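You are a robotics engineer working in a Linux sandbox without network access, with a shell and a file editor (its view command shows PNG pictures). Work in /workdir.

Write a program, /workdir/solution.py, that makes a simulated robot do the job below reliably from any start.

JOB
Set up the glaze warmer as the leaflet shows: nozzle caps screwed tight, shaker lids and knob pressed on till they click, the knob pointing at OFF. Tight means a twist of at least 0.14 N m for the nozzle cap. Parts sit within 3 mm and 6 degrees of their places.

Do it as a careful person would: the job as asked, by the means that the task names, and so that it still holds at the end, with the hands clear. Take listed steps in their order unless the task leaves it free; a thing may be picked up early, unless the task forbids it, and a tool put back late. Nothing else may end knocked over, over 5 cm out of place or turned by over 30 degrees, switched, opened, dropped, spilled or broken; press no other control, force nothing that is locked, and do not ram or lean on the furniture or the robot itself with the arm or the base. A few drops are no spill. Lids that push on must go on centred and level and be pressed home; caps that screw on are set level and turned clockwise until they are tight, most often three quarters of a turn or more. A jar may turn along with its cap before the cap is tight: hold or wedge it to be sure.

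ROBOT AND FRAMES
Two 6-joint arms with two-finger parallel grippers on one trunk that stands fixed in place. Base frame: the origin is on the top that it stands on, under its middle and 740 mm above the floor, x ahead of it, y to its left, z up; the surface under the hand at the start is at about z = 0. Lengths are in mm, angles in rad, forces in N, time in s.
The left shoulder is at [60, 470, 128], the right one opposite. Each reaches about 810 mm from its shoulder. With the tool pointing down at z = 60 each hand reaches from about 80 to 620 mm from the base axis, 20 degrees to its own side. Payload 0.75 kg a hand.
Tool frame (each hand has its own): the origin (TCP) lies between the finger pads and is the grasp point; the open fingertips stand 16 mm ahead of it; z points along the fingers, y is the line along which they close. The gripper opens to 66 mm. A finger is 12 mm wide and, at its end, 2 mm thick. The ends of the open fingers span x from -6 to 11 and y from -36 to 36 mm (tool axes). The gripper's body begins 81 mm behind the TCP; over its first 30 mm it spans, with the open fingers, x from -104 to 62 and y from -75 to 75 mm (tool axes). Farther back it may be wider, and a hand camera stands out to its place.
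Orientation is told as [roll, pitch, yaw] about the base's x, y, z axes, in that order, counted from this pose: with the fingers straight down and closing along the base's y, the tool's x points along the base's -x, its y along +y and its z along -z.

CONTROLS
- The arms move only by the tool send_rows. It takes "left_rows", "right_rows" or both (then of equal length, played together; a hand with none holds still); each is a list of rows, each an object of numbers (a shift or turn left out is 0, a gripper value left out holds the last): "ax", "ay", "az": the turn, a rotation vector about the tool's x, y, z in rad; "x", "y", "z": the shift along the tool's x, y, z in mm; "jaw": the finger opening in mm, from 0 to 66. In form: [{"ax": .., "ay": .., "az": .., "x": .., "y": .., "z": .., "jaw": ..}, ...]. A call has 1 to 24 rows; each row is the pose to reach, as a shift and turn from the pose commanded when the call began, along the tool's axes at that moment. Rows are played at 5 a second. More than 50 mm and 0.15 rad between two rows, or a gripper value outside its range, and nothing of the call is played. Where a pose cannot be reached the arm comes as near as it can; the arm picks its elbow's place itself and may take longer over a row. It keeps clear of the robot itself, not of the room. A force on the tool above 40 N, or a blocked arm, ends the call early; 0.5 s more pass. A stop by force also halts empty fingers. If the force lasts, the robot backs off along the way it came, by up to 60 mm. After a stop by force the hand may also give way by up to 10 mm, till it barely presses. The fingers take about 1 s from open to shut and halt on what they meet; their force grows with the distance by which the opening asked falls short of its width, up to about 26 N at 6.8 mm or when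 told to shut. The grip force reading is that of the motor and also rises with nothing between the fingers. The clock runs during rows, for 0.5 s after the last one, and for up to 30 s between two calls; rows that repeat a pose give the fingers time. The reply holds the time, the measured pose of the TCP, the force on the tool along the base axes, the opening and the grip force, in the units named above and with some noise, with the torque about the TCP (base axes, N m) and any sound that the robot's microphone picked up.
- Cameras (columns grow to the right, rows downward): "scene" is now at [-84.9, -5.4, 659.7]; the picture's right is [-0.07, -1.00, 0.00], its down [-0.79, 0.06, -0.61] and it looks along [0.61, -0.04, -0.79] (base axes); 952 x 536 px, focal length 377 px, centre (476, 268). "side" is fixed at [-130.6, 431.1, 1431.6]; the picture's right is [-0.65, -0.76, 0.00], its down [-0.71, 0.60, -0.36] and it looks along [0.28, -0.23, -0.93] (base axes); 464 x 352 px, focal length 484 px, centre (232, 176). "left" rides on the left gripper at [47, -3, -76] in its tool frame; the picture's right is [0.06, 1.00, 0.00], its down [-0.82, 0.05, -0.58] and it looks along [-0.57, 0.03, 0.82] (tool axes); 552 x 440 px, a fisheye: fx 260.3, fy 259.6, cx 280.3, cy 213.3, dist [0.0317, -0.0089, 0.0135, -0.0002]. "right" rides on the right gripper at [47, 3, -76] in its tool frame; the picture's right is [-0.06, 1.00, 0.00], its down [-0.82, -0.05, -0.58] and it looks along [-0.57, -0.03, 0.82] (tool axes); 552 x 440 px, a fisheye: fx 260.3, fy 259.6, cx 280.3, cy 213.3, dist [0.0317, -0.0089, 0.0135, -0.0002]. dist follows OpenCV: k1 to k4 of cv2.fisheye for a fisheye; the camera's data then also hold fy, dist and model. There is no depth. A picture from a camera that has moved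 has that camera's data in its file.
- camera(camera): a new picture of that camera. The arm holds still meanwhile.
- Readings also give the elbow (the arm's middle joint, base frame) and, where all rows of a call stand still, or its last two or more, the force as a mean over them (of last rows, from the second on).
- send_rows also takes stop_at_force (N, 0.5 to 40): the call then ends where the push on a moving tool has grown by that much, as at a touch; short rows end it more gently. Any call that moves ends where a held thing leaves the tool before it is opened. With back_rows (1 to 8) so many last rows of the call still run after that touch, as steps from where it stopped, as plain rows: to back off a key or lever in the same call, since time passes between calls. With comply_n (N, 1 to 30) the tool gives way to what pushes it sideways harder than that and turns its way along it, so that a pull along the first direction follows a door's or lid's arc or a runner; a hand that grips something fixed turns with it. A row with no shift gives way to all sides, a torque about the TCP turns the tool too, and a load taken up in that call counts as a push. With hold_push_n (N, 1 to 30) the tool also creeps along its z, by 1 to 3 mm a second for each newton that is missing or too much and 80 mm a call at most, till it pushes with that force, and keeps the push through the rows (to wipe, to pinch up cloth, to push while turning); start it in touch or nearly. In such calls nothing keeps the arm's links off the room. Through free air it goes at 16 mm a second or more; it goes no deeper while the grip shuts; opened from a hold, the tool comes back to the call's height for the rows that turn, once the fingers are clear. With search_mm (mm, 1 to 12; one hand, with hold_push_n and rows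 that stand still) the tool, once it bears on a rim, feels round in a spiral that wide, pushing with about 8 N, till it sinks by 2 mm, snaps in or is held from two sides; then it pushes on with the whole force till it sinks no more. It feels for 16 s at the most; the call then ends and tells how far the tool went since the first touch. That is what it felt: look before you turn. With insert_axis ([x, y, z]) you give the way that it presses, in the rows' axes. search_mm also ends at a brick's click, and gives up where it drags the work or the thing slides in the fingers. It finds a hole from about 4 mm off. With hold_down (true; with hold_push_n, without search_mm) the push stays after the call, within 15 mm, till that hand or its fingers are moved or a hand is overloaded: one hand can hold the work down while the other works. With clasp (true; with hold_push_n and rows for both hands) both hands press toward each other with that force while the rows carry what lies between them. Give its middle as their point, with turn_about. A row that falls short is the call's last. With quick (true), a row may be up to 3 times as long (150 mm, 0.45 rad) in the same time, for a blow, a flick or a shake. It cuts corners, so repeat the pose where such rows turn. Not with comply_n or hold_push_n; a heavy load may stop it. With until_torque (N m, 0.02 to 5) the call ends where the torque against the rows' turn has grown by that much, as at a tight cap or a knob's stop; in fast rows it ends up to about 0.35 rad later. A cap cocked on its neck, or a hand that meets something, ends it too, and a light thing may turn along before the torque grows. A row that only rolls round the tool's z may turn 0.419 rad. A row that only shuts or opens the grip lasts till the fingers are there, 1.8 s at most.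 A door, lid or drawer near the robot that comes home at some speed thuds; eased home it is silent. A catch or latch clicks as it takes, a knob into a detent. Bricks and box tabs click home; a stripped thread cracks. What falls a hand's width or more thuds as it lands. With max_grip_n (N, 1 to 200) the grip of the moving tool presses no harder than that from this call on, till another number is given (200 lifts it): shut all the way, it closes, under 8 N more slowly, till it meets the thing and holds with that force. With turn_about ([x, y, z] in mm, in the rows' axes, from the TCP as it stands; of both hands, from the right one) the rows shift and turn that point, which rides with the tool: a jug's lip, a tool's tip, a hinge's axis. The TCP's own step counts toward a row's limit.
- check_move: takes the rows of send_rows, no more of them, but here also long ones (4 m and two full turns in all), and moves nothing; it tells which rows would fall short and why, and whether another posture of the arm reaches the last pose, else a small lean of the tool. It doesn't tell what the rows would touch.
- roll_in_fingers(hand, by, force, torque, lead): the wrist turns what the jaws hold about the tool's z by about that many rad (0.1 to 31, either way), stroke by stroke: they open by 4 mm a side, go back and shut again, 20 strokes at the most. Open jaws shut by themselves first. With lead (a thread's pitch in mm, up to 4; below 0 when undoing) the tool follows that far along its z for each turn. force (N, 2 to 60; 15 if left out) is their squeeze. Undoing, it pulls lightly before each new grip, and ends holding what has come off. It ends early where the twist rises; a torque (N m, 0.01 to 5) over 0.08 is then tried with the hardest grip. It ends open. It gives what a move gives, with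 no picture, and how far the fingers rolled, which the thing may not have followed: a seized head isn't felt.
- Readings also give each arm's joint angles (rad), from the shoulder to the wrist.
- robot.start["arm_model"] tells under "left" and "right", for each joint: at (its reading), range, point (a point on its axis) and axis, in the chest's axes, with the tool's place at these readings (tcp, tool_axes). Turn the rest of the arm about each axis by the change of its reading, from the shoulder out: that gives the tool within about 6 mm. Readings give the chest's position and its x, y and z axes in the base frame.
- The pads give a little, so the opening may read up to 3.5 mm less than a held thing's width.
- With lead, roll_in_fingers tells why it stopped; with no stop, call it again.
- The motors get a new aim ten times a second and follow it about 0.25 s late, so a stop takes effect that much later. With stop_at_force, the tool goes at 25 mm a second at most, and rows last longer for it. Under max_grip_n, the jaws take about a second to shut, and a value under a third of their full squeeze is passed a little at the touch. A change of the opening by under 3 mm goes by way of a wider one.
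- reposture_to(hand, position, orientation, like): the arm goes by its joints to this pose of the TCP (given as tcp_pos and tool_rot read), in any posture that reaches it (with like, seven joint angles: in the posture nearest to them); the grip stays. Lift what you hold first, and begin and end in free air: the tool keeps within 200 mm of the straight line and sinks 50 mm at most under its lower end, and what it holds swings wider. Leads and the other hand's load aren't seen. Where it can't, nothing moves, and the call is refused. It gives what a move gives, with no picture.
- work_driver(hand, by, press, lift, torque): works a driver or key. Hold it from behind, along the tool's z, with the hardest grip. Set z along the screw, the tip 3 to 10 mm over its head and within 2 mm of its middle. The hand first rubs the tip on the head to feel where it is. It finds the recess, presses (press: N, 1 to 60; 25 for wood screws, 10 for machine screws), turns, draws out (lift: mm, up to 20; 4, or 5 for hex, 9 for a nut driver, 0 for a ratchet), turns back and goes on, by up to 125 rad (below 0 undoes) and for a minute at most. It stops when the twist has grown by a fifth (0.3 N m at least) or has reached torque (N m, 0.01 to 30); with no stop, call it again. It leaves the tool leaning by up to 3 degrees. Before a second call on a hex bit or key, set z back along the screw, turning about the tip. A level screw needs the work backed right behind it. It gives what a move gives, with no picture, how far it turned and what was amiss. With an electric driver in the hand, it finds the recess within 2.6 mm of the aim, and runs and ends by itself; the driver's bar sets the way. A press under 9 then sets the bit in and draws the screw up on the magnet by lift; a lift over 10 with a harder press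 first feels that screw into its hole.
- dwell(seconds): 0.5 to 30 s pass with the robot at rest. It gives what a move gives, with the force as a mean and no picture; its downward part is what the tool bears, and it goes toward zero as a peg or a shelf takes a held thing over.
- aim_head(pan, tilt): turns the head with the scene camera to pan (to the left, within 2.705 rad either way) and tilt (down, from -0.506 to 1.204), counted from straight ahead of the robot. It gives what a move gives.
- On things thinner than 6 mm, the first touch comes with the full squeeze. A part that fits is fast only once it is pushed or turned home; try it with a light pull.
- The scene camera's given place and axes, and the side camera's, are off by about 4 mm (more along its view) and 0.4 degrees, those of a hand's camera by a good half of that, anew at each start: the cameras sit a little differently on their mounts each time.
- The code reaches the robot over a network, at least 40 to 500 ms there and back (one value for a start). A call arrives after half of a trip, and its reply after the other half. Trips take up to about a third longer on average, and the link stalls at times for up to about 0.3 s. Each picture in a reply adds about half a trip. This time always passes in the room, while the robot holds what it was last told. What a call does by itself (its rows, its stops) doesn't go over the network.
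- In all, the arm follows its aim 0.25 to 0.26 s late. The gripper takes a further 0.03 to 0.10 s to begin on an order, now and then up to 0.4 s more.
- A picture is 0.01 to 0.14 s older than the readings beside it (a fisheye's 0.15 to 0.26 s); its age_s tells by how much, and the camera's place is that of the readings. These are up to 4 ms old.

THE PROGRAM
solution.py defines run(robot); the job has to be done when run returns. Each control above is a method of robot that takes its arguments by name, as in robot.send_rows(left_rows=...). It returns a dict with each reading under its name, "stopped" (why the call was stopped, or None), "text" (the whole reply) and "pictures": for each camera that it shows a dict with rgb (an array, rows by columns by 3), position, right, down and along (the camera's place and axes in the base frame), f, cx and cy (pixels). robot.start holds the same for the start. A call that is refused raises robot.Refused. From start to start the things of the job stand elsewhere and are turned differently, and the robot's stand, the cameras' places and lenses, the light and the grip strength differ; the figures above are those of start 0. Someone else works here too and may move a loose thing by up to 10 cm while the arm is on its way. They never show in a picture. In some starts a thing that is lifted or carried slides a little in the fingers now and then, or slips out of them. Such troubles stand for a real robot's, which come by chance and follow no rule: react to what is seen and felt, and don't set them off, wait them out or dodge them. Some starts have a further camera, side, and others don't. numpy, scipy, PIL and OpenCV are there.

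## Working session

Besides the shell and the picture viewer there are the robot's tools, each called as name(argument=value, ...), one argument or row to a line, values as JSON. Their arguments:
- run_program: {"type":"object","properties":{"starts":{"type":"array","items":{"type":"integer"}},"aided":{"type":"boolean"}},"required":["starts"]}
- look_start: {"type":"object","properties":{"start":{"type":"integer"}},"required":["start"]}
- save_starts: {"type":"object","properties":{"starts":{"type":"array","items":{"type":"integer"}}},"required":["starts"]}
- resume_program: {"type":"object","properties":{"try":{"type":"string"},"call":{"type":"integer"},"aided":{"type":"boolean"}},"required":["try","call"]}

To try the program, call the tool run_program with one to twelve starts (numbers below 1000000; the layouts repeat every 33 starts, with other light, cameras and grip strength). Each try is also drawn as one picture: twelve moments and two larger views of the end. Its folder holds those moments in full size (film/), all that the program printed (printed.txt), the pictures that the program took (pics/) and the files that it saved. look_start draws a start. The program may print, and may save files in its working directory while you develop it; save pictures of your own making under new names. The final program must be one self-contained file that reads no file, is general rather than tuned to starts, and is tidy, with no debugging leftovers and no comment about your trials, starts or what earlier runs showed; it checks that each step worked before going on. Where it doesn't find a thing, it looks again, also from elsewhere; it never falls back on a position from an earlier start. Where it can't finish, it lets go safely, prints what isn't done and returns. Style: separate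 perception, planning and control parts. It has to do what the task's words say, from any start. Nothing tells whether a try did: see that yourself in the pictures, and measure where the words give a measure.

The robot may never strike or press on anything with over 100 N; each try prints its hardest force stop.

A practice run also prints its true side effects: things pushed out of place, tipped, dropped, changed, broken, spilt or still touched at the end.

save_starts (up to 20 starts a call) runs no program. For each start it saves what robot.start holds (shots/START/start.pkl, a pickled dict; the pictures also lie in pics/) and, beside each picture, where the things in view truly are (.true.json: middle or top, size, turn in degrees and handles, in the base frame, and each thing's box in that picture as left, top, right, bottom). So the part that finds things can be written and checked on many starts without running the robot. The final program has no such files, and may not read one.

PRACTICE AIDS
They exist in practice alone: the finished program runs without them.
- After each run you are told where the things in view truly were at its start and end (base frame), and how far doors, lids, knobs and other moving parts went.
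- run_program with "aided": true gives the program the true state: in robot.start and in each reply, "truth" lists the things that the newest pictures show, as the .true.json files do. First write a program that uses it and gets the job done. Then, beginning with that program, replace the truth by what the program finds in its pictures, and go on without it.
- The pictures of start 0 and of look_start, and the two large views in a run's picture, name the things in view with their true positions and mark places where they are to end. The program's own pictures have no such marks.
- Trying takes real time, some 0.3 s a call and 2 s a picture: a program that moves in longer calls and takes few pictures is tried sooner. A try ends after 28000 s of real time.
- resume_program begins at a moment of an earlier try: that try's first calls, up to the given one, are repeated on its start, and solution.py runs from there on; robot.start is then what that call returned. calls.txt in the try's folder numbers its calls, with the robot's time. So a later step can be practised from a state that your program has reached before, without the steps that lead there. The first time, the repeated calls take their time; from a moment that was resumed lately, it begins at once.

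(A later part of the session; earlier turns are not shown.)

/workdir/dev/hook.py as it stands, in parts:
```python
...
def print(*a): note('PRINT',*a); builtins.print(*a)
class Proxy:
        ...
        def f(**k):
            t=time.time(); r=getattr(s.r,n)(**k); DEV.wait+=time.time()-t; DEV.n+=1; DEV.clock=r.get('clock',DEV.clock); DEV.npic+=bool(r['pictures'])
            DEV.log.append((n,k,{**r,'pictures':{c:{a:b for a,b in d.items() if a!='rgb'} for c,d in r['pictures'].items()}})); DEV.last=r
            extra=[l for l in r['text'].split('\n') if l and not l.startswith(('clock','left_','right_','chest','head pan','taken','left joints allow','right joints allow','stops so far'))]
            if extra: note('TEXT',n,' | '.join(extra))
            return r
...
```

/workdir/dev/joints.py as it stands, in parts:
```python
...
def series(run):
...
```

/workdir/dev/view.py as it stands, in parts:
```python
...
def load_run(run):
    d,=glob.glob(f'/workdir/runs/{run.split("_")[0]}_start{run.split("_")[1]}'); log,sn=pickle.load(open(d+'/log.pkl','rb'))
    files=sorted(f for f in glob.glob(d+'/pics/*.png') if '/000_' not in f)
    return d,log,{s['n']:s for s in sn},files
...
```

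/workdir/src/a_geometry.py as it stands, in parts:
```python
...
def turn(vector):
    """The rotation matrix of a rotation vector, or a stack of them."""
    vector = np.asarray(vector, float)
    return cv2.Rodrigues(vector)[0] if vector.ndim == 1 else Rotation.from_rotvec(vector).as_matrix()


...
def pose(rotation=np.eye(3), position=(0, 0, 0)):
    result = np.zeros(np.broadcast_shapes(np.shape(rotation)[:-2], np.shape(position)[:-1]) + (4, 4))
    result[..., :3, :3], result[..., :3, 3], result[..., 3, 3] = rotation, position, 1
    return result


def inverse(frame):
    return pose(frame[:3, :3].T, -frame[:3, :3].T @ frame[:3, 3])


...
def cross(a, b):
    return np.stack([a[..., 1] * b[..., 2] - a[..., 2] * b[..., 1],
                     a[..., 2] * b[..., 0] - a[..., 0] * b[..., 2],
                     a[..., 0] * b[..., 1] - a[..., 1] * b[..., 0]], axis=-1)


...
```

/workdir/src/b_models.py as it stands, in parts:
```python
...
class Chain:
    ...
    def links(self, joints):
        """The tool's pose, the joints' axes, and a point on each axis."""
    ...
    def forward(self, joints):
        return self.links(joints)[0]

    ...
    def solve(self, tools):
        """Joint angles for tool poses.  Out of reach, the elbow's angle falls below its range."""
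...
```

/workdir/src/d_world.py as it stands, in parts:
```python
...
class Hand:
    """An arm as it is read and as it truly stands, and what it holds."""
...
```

View /workdir/v/a.png

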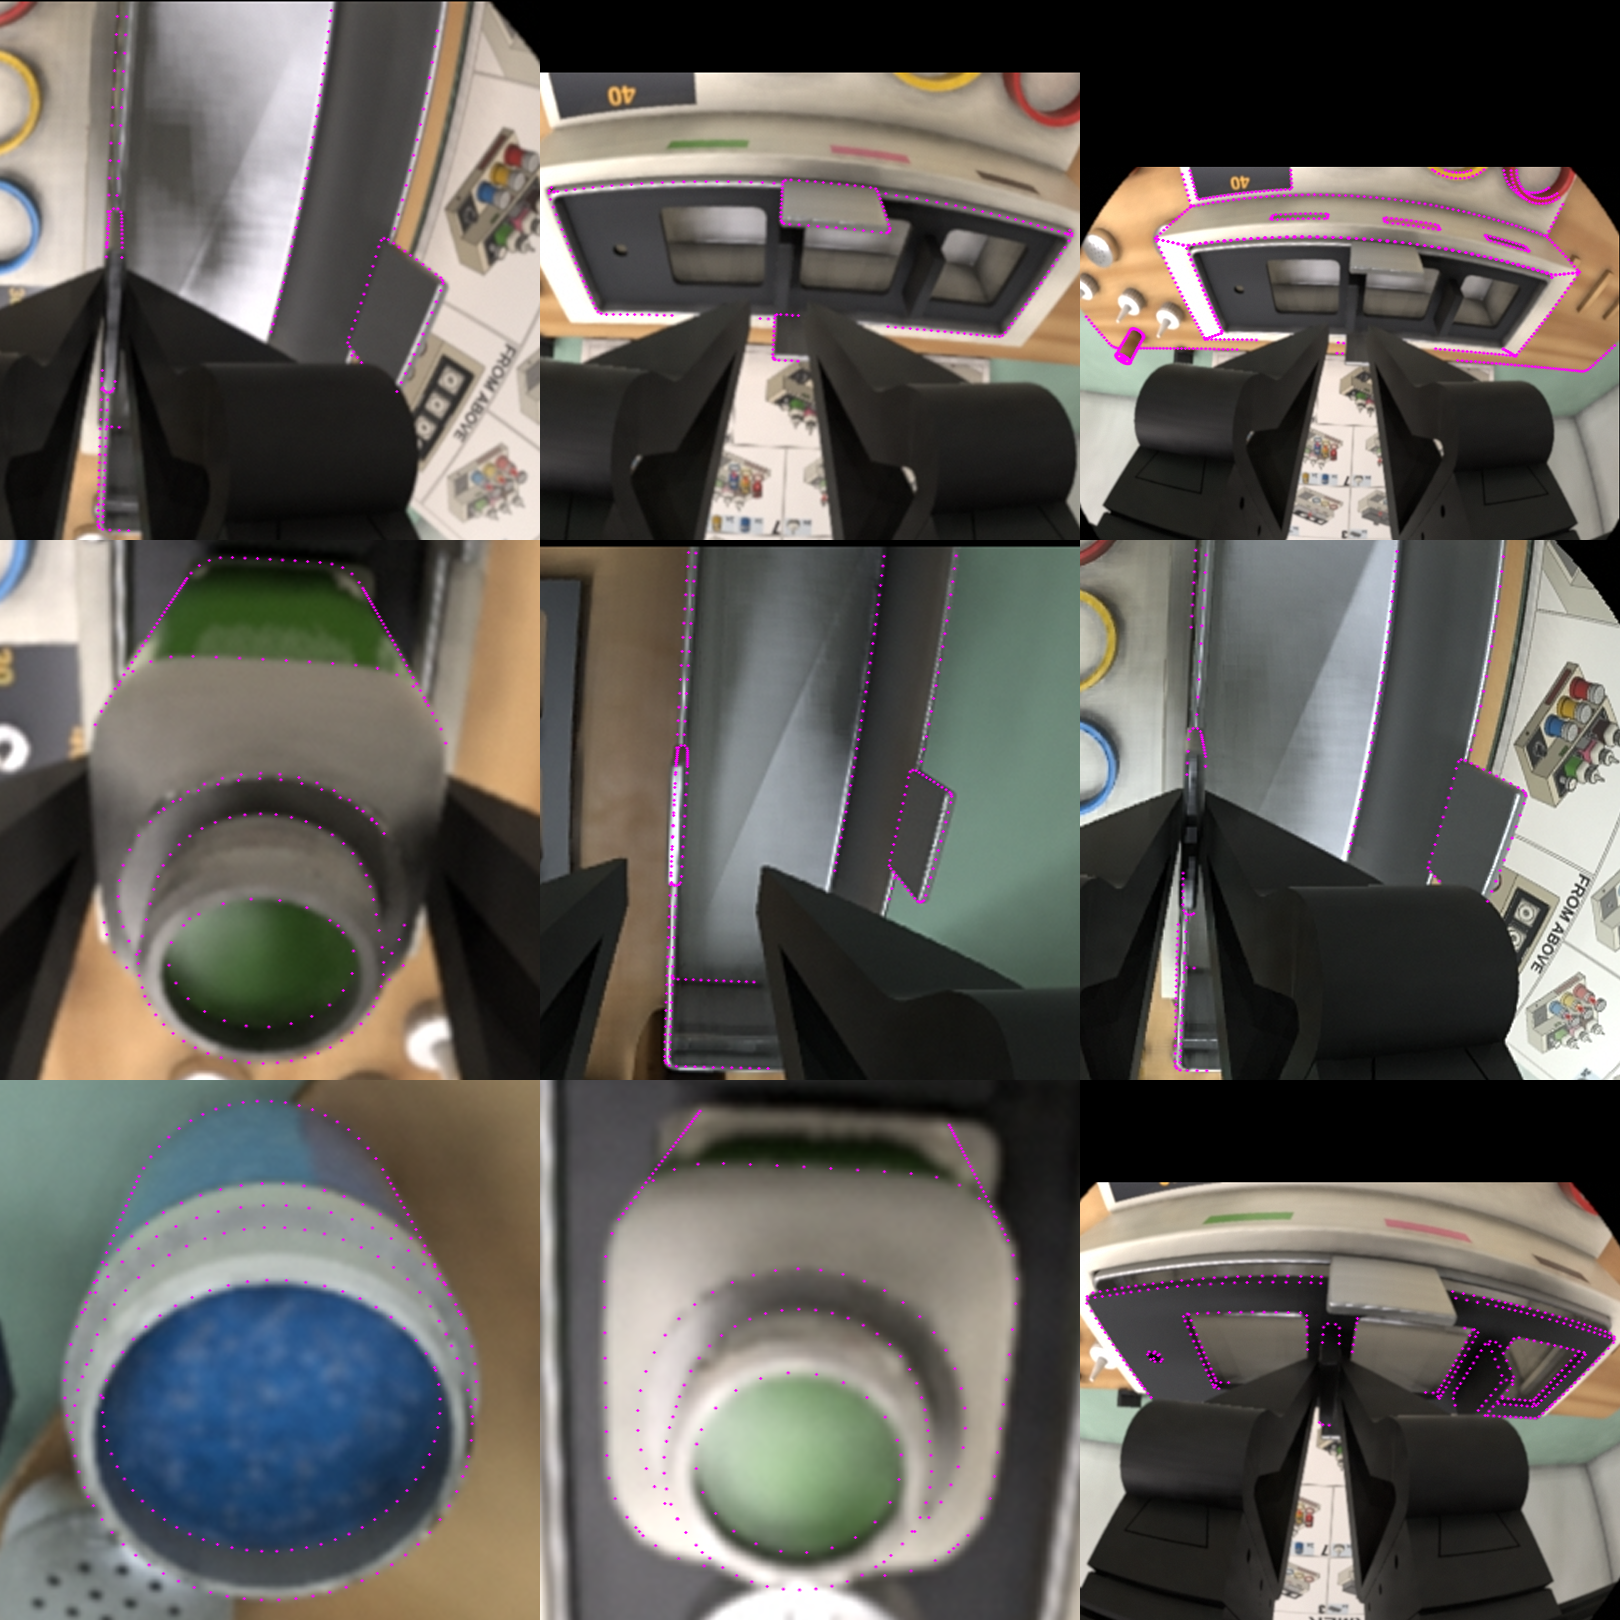

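```bash
cd /workdir; cat dev/ed.py; python3 - <<'E'
import sys; sys.path.insert(0,'dev')
from joints import *
np.set_printoptions(precision=1,suppress=True,linewidth=200)
MASS={0:1,1:.3,2:1,3:1,4:1,5:.7,6:.7,7:.7,8:0,9:.2}
for run,h in (('005_13','left'),('005_13','right'),('005_21','right'),('005_8','left'),('005_8','right')):
    S=[x for x in series(run) if x['h']==h and x['act'] and x['i']>24]; d,log,sn,files=load_run(run); ch=Hand(h,log[0][2]).chain
    rows=[]
    for a,b in zip(S,S[1:]):
        k=b['i']+1
        if k not in sn or log[b['i']][2]['stopped'] or b['rows']<5: continue
        R=log[b['i']][1][h+'_rows']; T=ch.forward(b['c']); f=lambda w:pose(turn([w[k] for k in('ax','ay','az')]),[w[k] for k in'xyz']); T0=T@inverse(f(R[-1]))
        c=np.array([ch.solve(T0@f(w)) for w in R[-4:]]); dq=c[-1]-c[0]
        t,ax,pl=ch.links(b['q']); arm=lambda j,p:cross(ax[j],p-pl[j])[2]/300
        rows.append((b['c']-b['q'],dq,[arm(1,pl[2]),arm(2,pl[3]),arm(2,t[:3,3])-arm(2,pl[3]),arm(1,t[:3,3]),arm(2,t[:3,3])],sn[k]['load'],k,b['tau']))
    print(run,h)
    for L,dq,g,load,k,tau in rows[:16]: print(k,load,''.join('+' if x>.008 else '-' if x<-.008 else '0' for x in dq),L*1e3,np.array(g[:3])*10,tau[1:3])
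E
```

```text
def sub(p,a,b):
    import glob
    p,=glob.glob('/workdir/src/'+p+'*.py'); s=open(p).read(); assert s.count(a)==1,(p,a,s.count(a)); open(p,'w').write(s.replace(a,b))
def between(p,a,b,new):
    import glob
    p,=glob.glob('/workdir/src/'+p+'*.py'); s=open(p).read(); assert s.count(a)==1,(p,a,s.count(a)); i=s.index(a); j=s.index(b,i+1) if b else len(s); open(p,'w').write(s[:i]+new+s[j:])
005_13 left
28 None 0-++-- [ -4.6 -42.6   5.2   5.7  -6.   -6.9] [-5.9 -9.4  1.7] [0.  4.3]
36 0 0+++-- [ 2.2 -7.9  3.2  1.2 -4.1 -0.7] [ -5.2 -10.    0. ] [1.3 1.2]
64 0 0++0-0 [-2.1 -5.  -1.7 -3.1 -1.3 -0.4] [-5.3 -9.7 -0.2] [3.8 3.7]
67 None 0--0+0 [  4.1 -39.5 -14.8  -1.8   1.    1. ] [ -4.9 -10.   -0.2] [-3.2 -1.9]
69 None --+0-+ [ -3.9 -24.9   2.7   1.5  -5.1   6.5] [-0.4 -9.2 -0.1] [-0.   3.7]
71 None 0++0-0 [ 4.2 -0.3  1.1 -3.8 -3.   8.6] [-1.5 -8.1 -0.2] [1.4 1.4]
77 1 +++0-+ [ 2.7 -6.4 -0.9 -1.2  0.   1.5] [ -6.1 -10.    0. ] [2.5 2.1]
109 None +--0+0 [  1.  -41.2  -8.4  -1.6  -2.5  -1.1] [-4.6 -9.9 -1. ] [-1.9  0.4]
153 None ++-0-- [  1.9  -7.5  -4.8   1.2 -11.1  -1.9] [ -5.5 -10.   -0.1] [-1.8 -5.5]
155 None 0++0-0 [-1.1 -1.5 -0.5 -6.  -3.   3.2] [-5.9 -9.7 -0.2] [2.2 1.9]
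163 4 0-+0-0 [ -1.1 -45.6 -12.7   0.4   2.4  -1. ] [-7.3 -9.9  0.2] [1.4 6.2]
192 4 00+0-0 [ -1.6 -14.3   7.9  -1.2 -12.5  -1.7] [ -7. -10.  -0.] [2.8 2.6]
195 None 0+-0+0 [ -1.9  -5.5 -13.1   0.4   3.6  -2.2] [-7.  -9.9 -0.1] [-2.7 -5.9]
005_13 right
114 None -++--+ [ -1.8   1.4   2.2 -11.1  -0.    2.1] [ 0.  -6.7 -0. ] [1.1 1.4]
121 9 -+0+-- [ -3.4 -23.8   5.2   8.6  -5.1  -7. ] [ -8.4 -10.    1.2] [1.9 2.6]
150 None -+-0++ [ -3.8  -6.9 -15.7   7.2   7.2   8. ] [ -9.1 -10.    2. ] [-1.5 -4.2]
198 None ++-0-0 [ 1.7 -9.4 -7.3 -1.9 -7.9 -1.7] [-6.1 -9.6 -0. ] [-0.7 -4.2]
200 None -++0-0 [-2.1 -7.7  4.2 -1.4 -8.  -0.4] [-6.6 -9.2 -0.2] [2.3 2. ]
206 10 0++0-0 [ 1.7 -2.7 -3.9 -4.6 -0.2  4.5] [-5.  -8.4 -0.1] [2.1 1.8]
210 None 0--0+0 [ -5.  -35.3 -16.5   4.7   9.9  -6.1] [-4.1 -9.  -0.3] [-2.6 -1.6]
212 None 0+-+++ [ -1.5  -5.5 -10.7   2.3   3.9   7. ] [-5.1 -9.3  0.7] [-1.3 -4.7]
214 None 0++0-0 [ 1.1 -7.2 -0.9 -2.4  0.1  1.5] [-5.7 -8.5  0.6] [2.  2.2]
221 10 0-+0-- [ -1.8 -47.4  17.7   2.2 -15.4   0.8] [-7.8 -9.8 -1.2] [2.3 4.9]
251 None 0-00-0 [   2.1   72.  -144.    -2.6   77.   -12.2] [-7.8 -9.  -1.4] [-1.1 -0.1]
005_21 right
28 None 0++0-0 [ 0.3 -0.9  5.7 -2.8 -9.2 -1.6] [-2.4 -8.   1.7] [1.5 1.7]
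36 6 0-+0-0 [  0.8 -59.6   9.6  -1.3  -9.6  -0.6] [-9.4 -9.9 -0.9] [2.8 6.3]
88 None +++0-0 [  9.7  13.4   6.4 -17.5  -3.3  10.9] [ 1.8 -9.3 -0.2] [1.4 2.4]
90 None 0++0-0 [  7.7  19.1   3.4 -20.3   2.5  17.6] [ 0.6 -8.3 -0.1] [1.3 1.7]
98 7 0-+0-0 [  4.4 -45.3  27.2   0.7 -13.8  -2.3] [ -8.8 -10.    0.1] [2.9 7.4]
152 None 0-+0+0 [ -5.  -28.3  15.   -1.    0.9  -2.2] [-4.6 -9.5 -3.4] [0.1 4.6]
154 None 0++0-0 [ -2.   10.5  16.5  -9.9 -10.    6. ] [-5.1 -9.4  0. ] [2.6 2.5]
156 None 0++0-0 [-0.8 12.7 11.6 -6.3 -6.6 -1.3] [-5.7 -8.7 -0. ] [2.5 2.7]
164 11 0-+--- [  2.8 -33.3  46.4  -5.1 -23.9  -8.7] [-9.  -9.9  0.5] [5.6 7.4]
172 None --+0-- [  0.8 -13.1   3.6 -16.   -0.9   5.3] [-2.8 -9.   0.1] [0.2 4.6]
174 None 0++0-+ [  6.6  19.2   1.5 -17.7  -2.7  16.6] [-3.9 -8.   0.2] [1.9 1.7]
182 13 0-+0-0 [  2.4 -19.    5.5  -1.5  -3.7  -3.5] [ -8.6 -10.    0.3] [3.1 6.4]
223 None 0+-0++ [ -0.4  17.4 -18.2  -1.7  11.1   2.2] [-9.2 -9.8  0.6] [-3.7 -5.9]
225 None 0++0-0 [  3.3  16.5   1.7 -19.7  -0.3  12.9] [-0.9 -8.8  0.1] [1.9 2.3]
227 None 0++--+ [  9.8  14.9   0.7 -29.3   1.7  24.6] [-2.1 -7.7  0.1] [2.1 2.6]
235 15 ++-0+- [  2.5  22.3 -27.2   1.6  18.4  -7.1] [-8.9 -9.7  0.3] [-4.3 -6.2]
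005_8 left
28 None 0++0-0 [ 0.7 -0.5 -4.2  4.9  5.4 -6.8] [-2.9 -9.   0.1] [2.4 2.4]
36 0 0-+0-0 [  2.2 -45.3   1.3  -5.4  -9.7  -0. ] [ -6.9 -10.    0.2] [0.8 5.4]
124 0 00+0-0 [  1.1  23.5  17.6  -0.5 -27.5  -5.6] [ -6.9 -10.    0.2] [13.2  7.9]
127 None 0+-0+0 [  2.9  -6.9 -10.4  -4.9   1.2   0.2] [-7.2 -9.9  0.4] [-2.7 -6.4]
129 None --+0-+ [ -3.8 -28.8   2.5   2.7  -6.5   5.4] [-1.2 -9.2 -0.1] [0.2 4.6]
131 None +++--+ [ 4.6  5.1 -2.4 -6.5 -4.   4.9] [-2.2 -8.2 -0.1] [1.9 2.2]
137 1 +0++-+ [  5.3 -15.9 -16.1   7.6   3.2  -3.5] [-7.5 -9.9 -0. ] [3.8 4.4]
146 None ++-0-+ [ -0.1  19.4 -11.2   7.   -7.6   0.3] [ -5.9 -10.   -1.2] [-1.9 -5.8]
148 None +++0-0 [-0.6 13.5 13.3  5.3 -9.2 -4.8] [-6.2 -9.9 -1.5] [3.5 2.9]
156 1 ++--++ [ 0.1 12.  -4.1  1.3 -3.7  6.9] [-7.8 -9.9  0.1] [-3.5 -7.1]
189 None 00-0+0 [ -3.8  20.3 -22.3   0.4   6.1   0.9] [-7.6 -9.9  0.1] [-3.5 -7. ]
005_8 right
194 None 00+0-0 [ 4.1  4.   1.5  3.3 -2.6  4.5] [-8.3 -9.6  1.7] [2.6 1.7]
202 9 0++0-0 [ -1.7  -8.   11.4   8.3 -10.1 -11.8] [-5.3 -8.8  0.1] [1.1 1.7]
206 None 0--0+0 [  3.6 -34.1  -2.4   5.7  -5.2   0.9] [-4.7 -9.3  0. ] [-3.1 -1.5]
208 None +-+--+ [  2.5 -30.6   9.8   0.5  -8.9   1.7] [-2.4 -8.4 -1.9] [-0.7  2.8]
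210 None -+---+ [ 0.9 10.8  1.   2.3 -7.7  2. ] [-3.9 -7.6 -2.2] [ 2.9 -1.1]
218 9 0++0-- [  1.4  -3.2  24.   13.1 -16.5 -21.8] [ -7.  -10.    1.6] [3.  1.4]
```

```bash
cd /workdir; grep -E "TEXT" runs/005_start13/notes.txt | cut -c1-700; grep -E "TEXT" runs/005_start21/notes.txt | cut -c1-420| head -5; tail -12 runs/005_start13/calls.txt | cut -c1-200; ls runs/005_start13 runs/005_start13/film; python3 - <<'E'
import pickle
log,sn=pickle.load(open('/workdir/runs/005_start21/log.pkl','rb'))
print({k:v for k,v in log[303][2].items() if k not in('text','truth','pictures') and not k.startswith(('left','chest'))})
print([(i,l[2]['text'][-60:]) for i,l in enumerate(log) if 'heard' in l[2]['text']])
E
```

```text
248 382 TEXT roll_in_fingers stopped: the force on the tool changed by as much as was asked; the commanded pose is now the measured one | fingers rolled: 5.236 | strokes: 2
76 136 TEXT send_rows stops so far: 1, the hardest at 50 N | stopped in row 4 (right hand): the force on the tool passed its limit at 50 N (the readings are from after the stop); the commanded pose is now the measured one
77 138 TEXT send_rows stops so far: 1, the hardest at 50 N
78 139 TEXT send_rows stops so far: 1, the hardest at 50 N
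79 144 TEXT send_rows stops so far: 1, the hardest at 50 N
81 151 TEXT send_rows stops so far: 1, the hardest at 50 N
241 337.4 s send_rows
242 338.5 s send_rows
243 339.5 s send_rows
244 340.9 s send_rows
245 341.0 s camera
246 342.9 s send_rows
247 343.1 s camera
248 381.8 s roll_in_fingers
249 382.9 s send_rows
250 384.5 s send_rows
251 384.6 s camera
252 389.2 s send_rows
runs/005_start13:
calls.txt
film
film.png
log.pkl
notes.txt
pics
printed.txt
solution.py

runs/005_start13/film:
00_0s.png
01_15s.png
02_39s.png
03_81s.png
04_98s.png
05_124s.png
06_146s.png
07_182s.png
08_214s.png
09_254s.png
10_317s.png
11_389s.png
{'stopped': None, 'clock': 422.6, 'right_tcp_pos': [233.5, -11.1, 71.9], 'right_tool_rot': [-0.03, -0.52, 3.112], 'right_force': [6.7, 7.6, 17.0], 'right_torque': [-0.64, 0.33, 0.31], 'right_finger_gap': 12.0, 'right_gripper_force': 32.7, 'right_joint angles': [1.028, 0.686, 0.0, 1.145, 0.463, 1.559, -2.142], 'right_elbow': [182.3, -267.9, 322.7], "right joints allow a turn about the tool's z of": [5.061, -0.873], 'head pan, tilt': [-0.002, 1.019], 'stops so far': '2, the hardest at 50 N'}
[(301, '002, 1.019]\nheard: snap\nstops so far: 2, the hardest at 50 N')]
```

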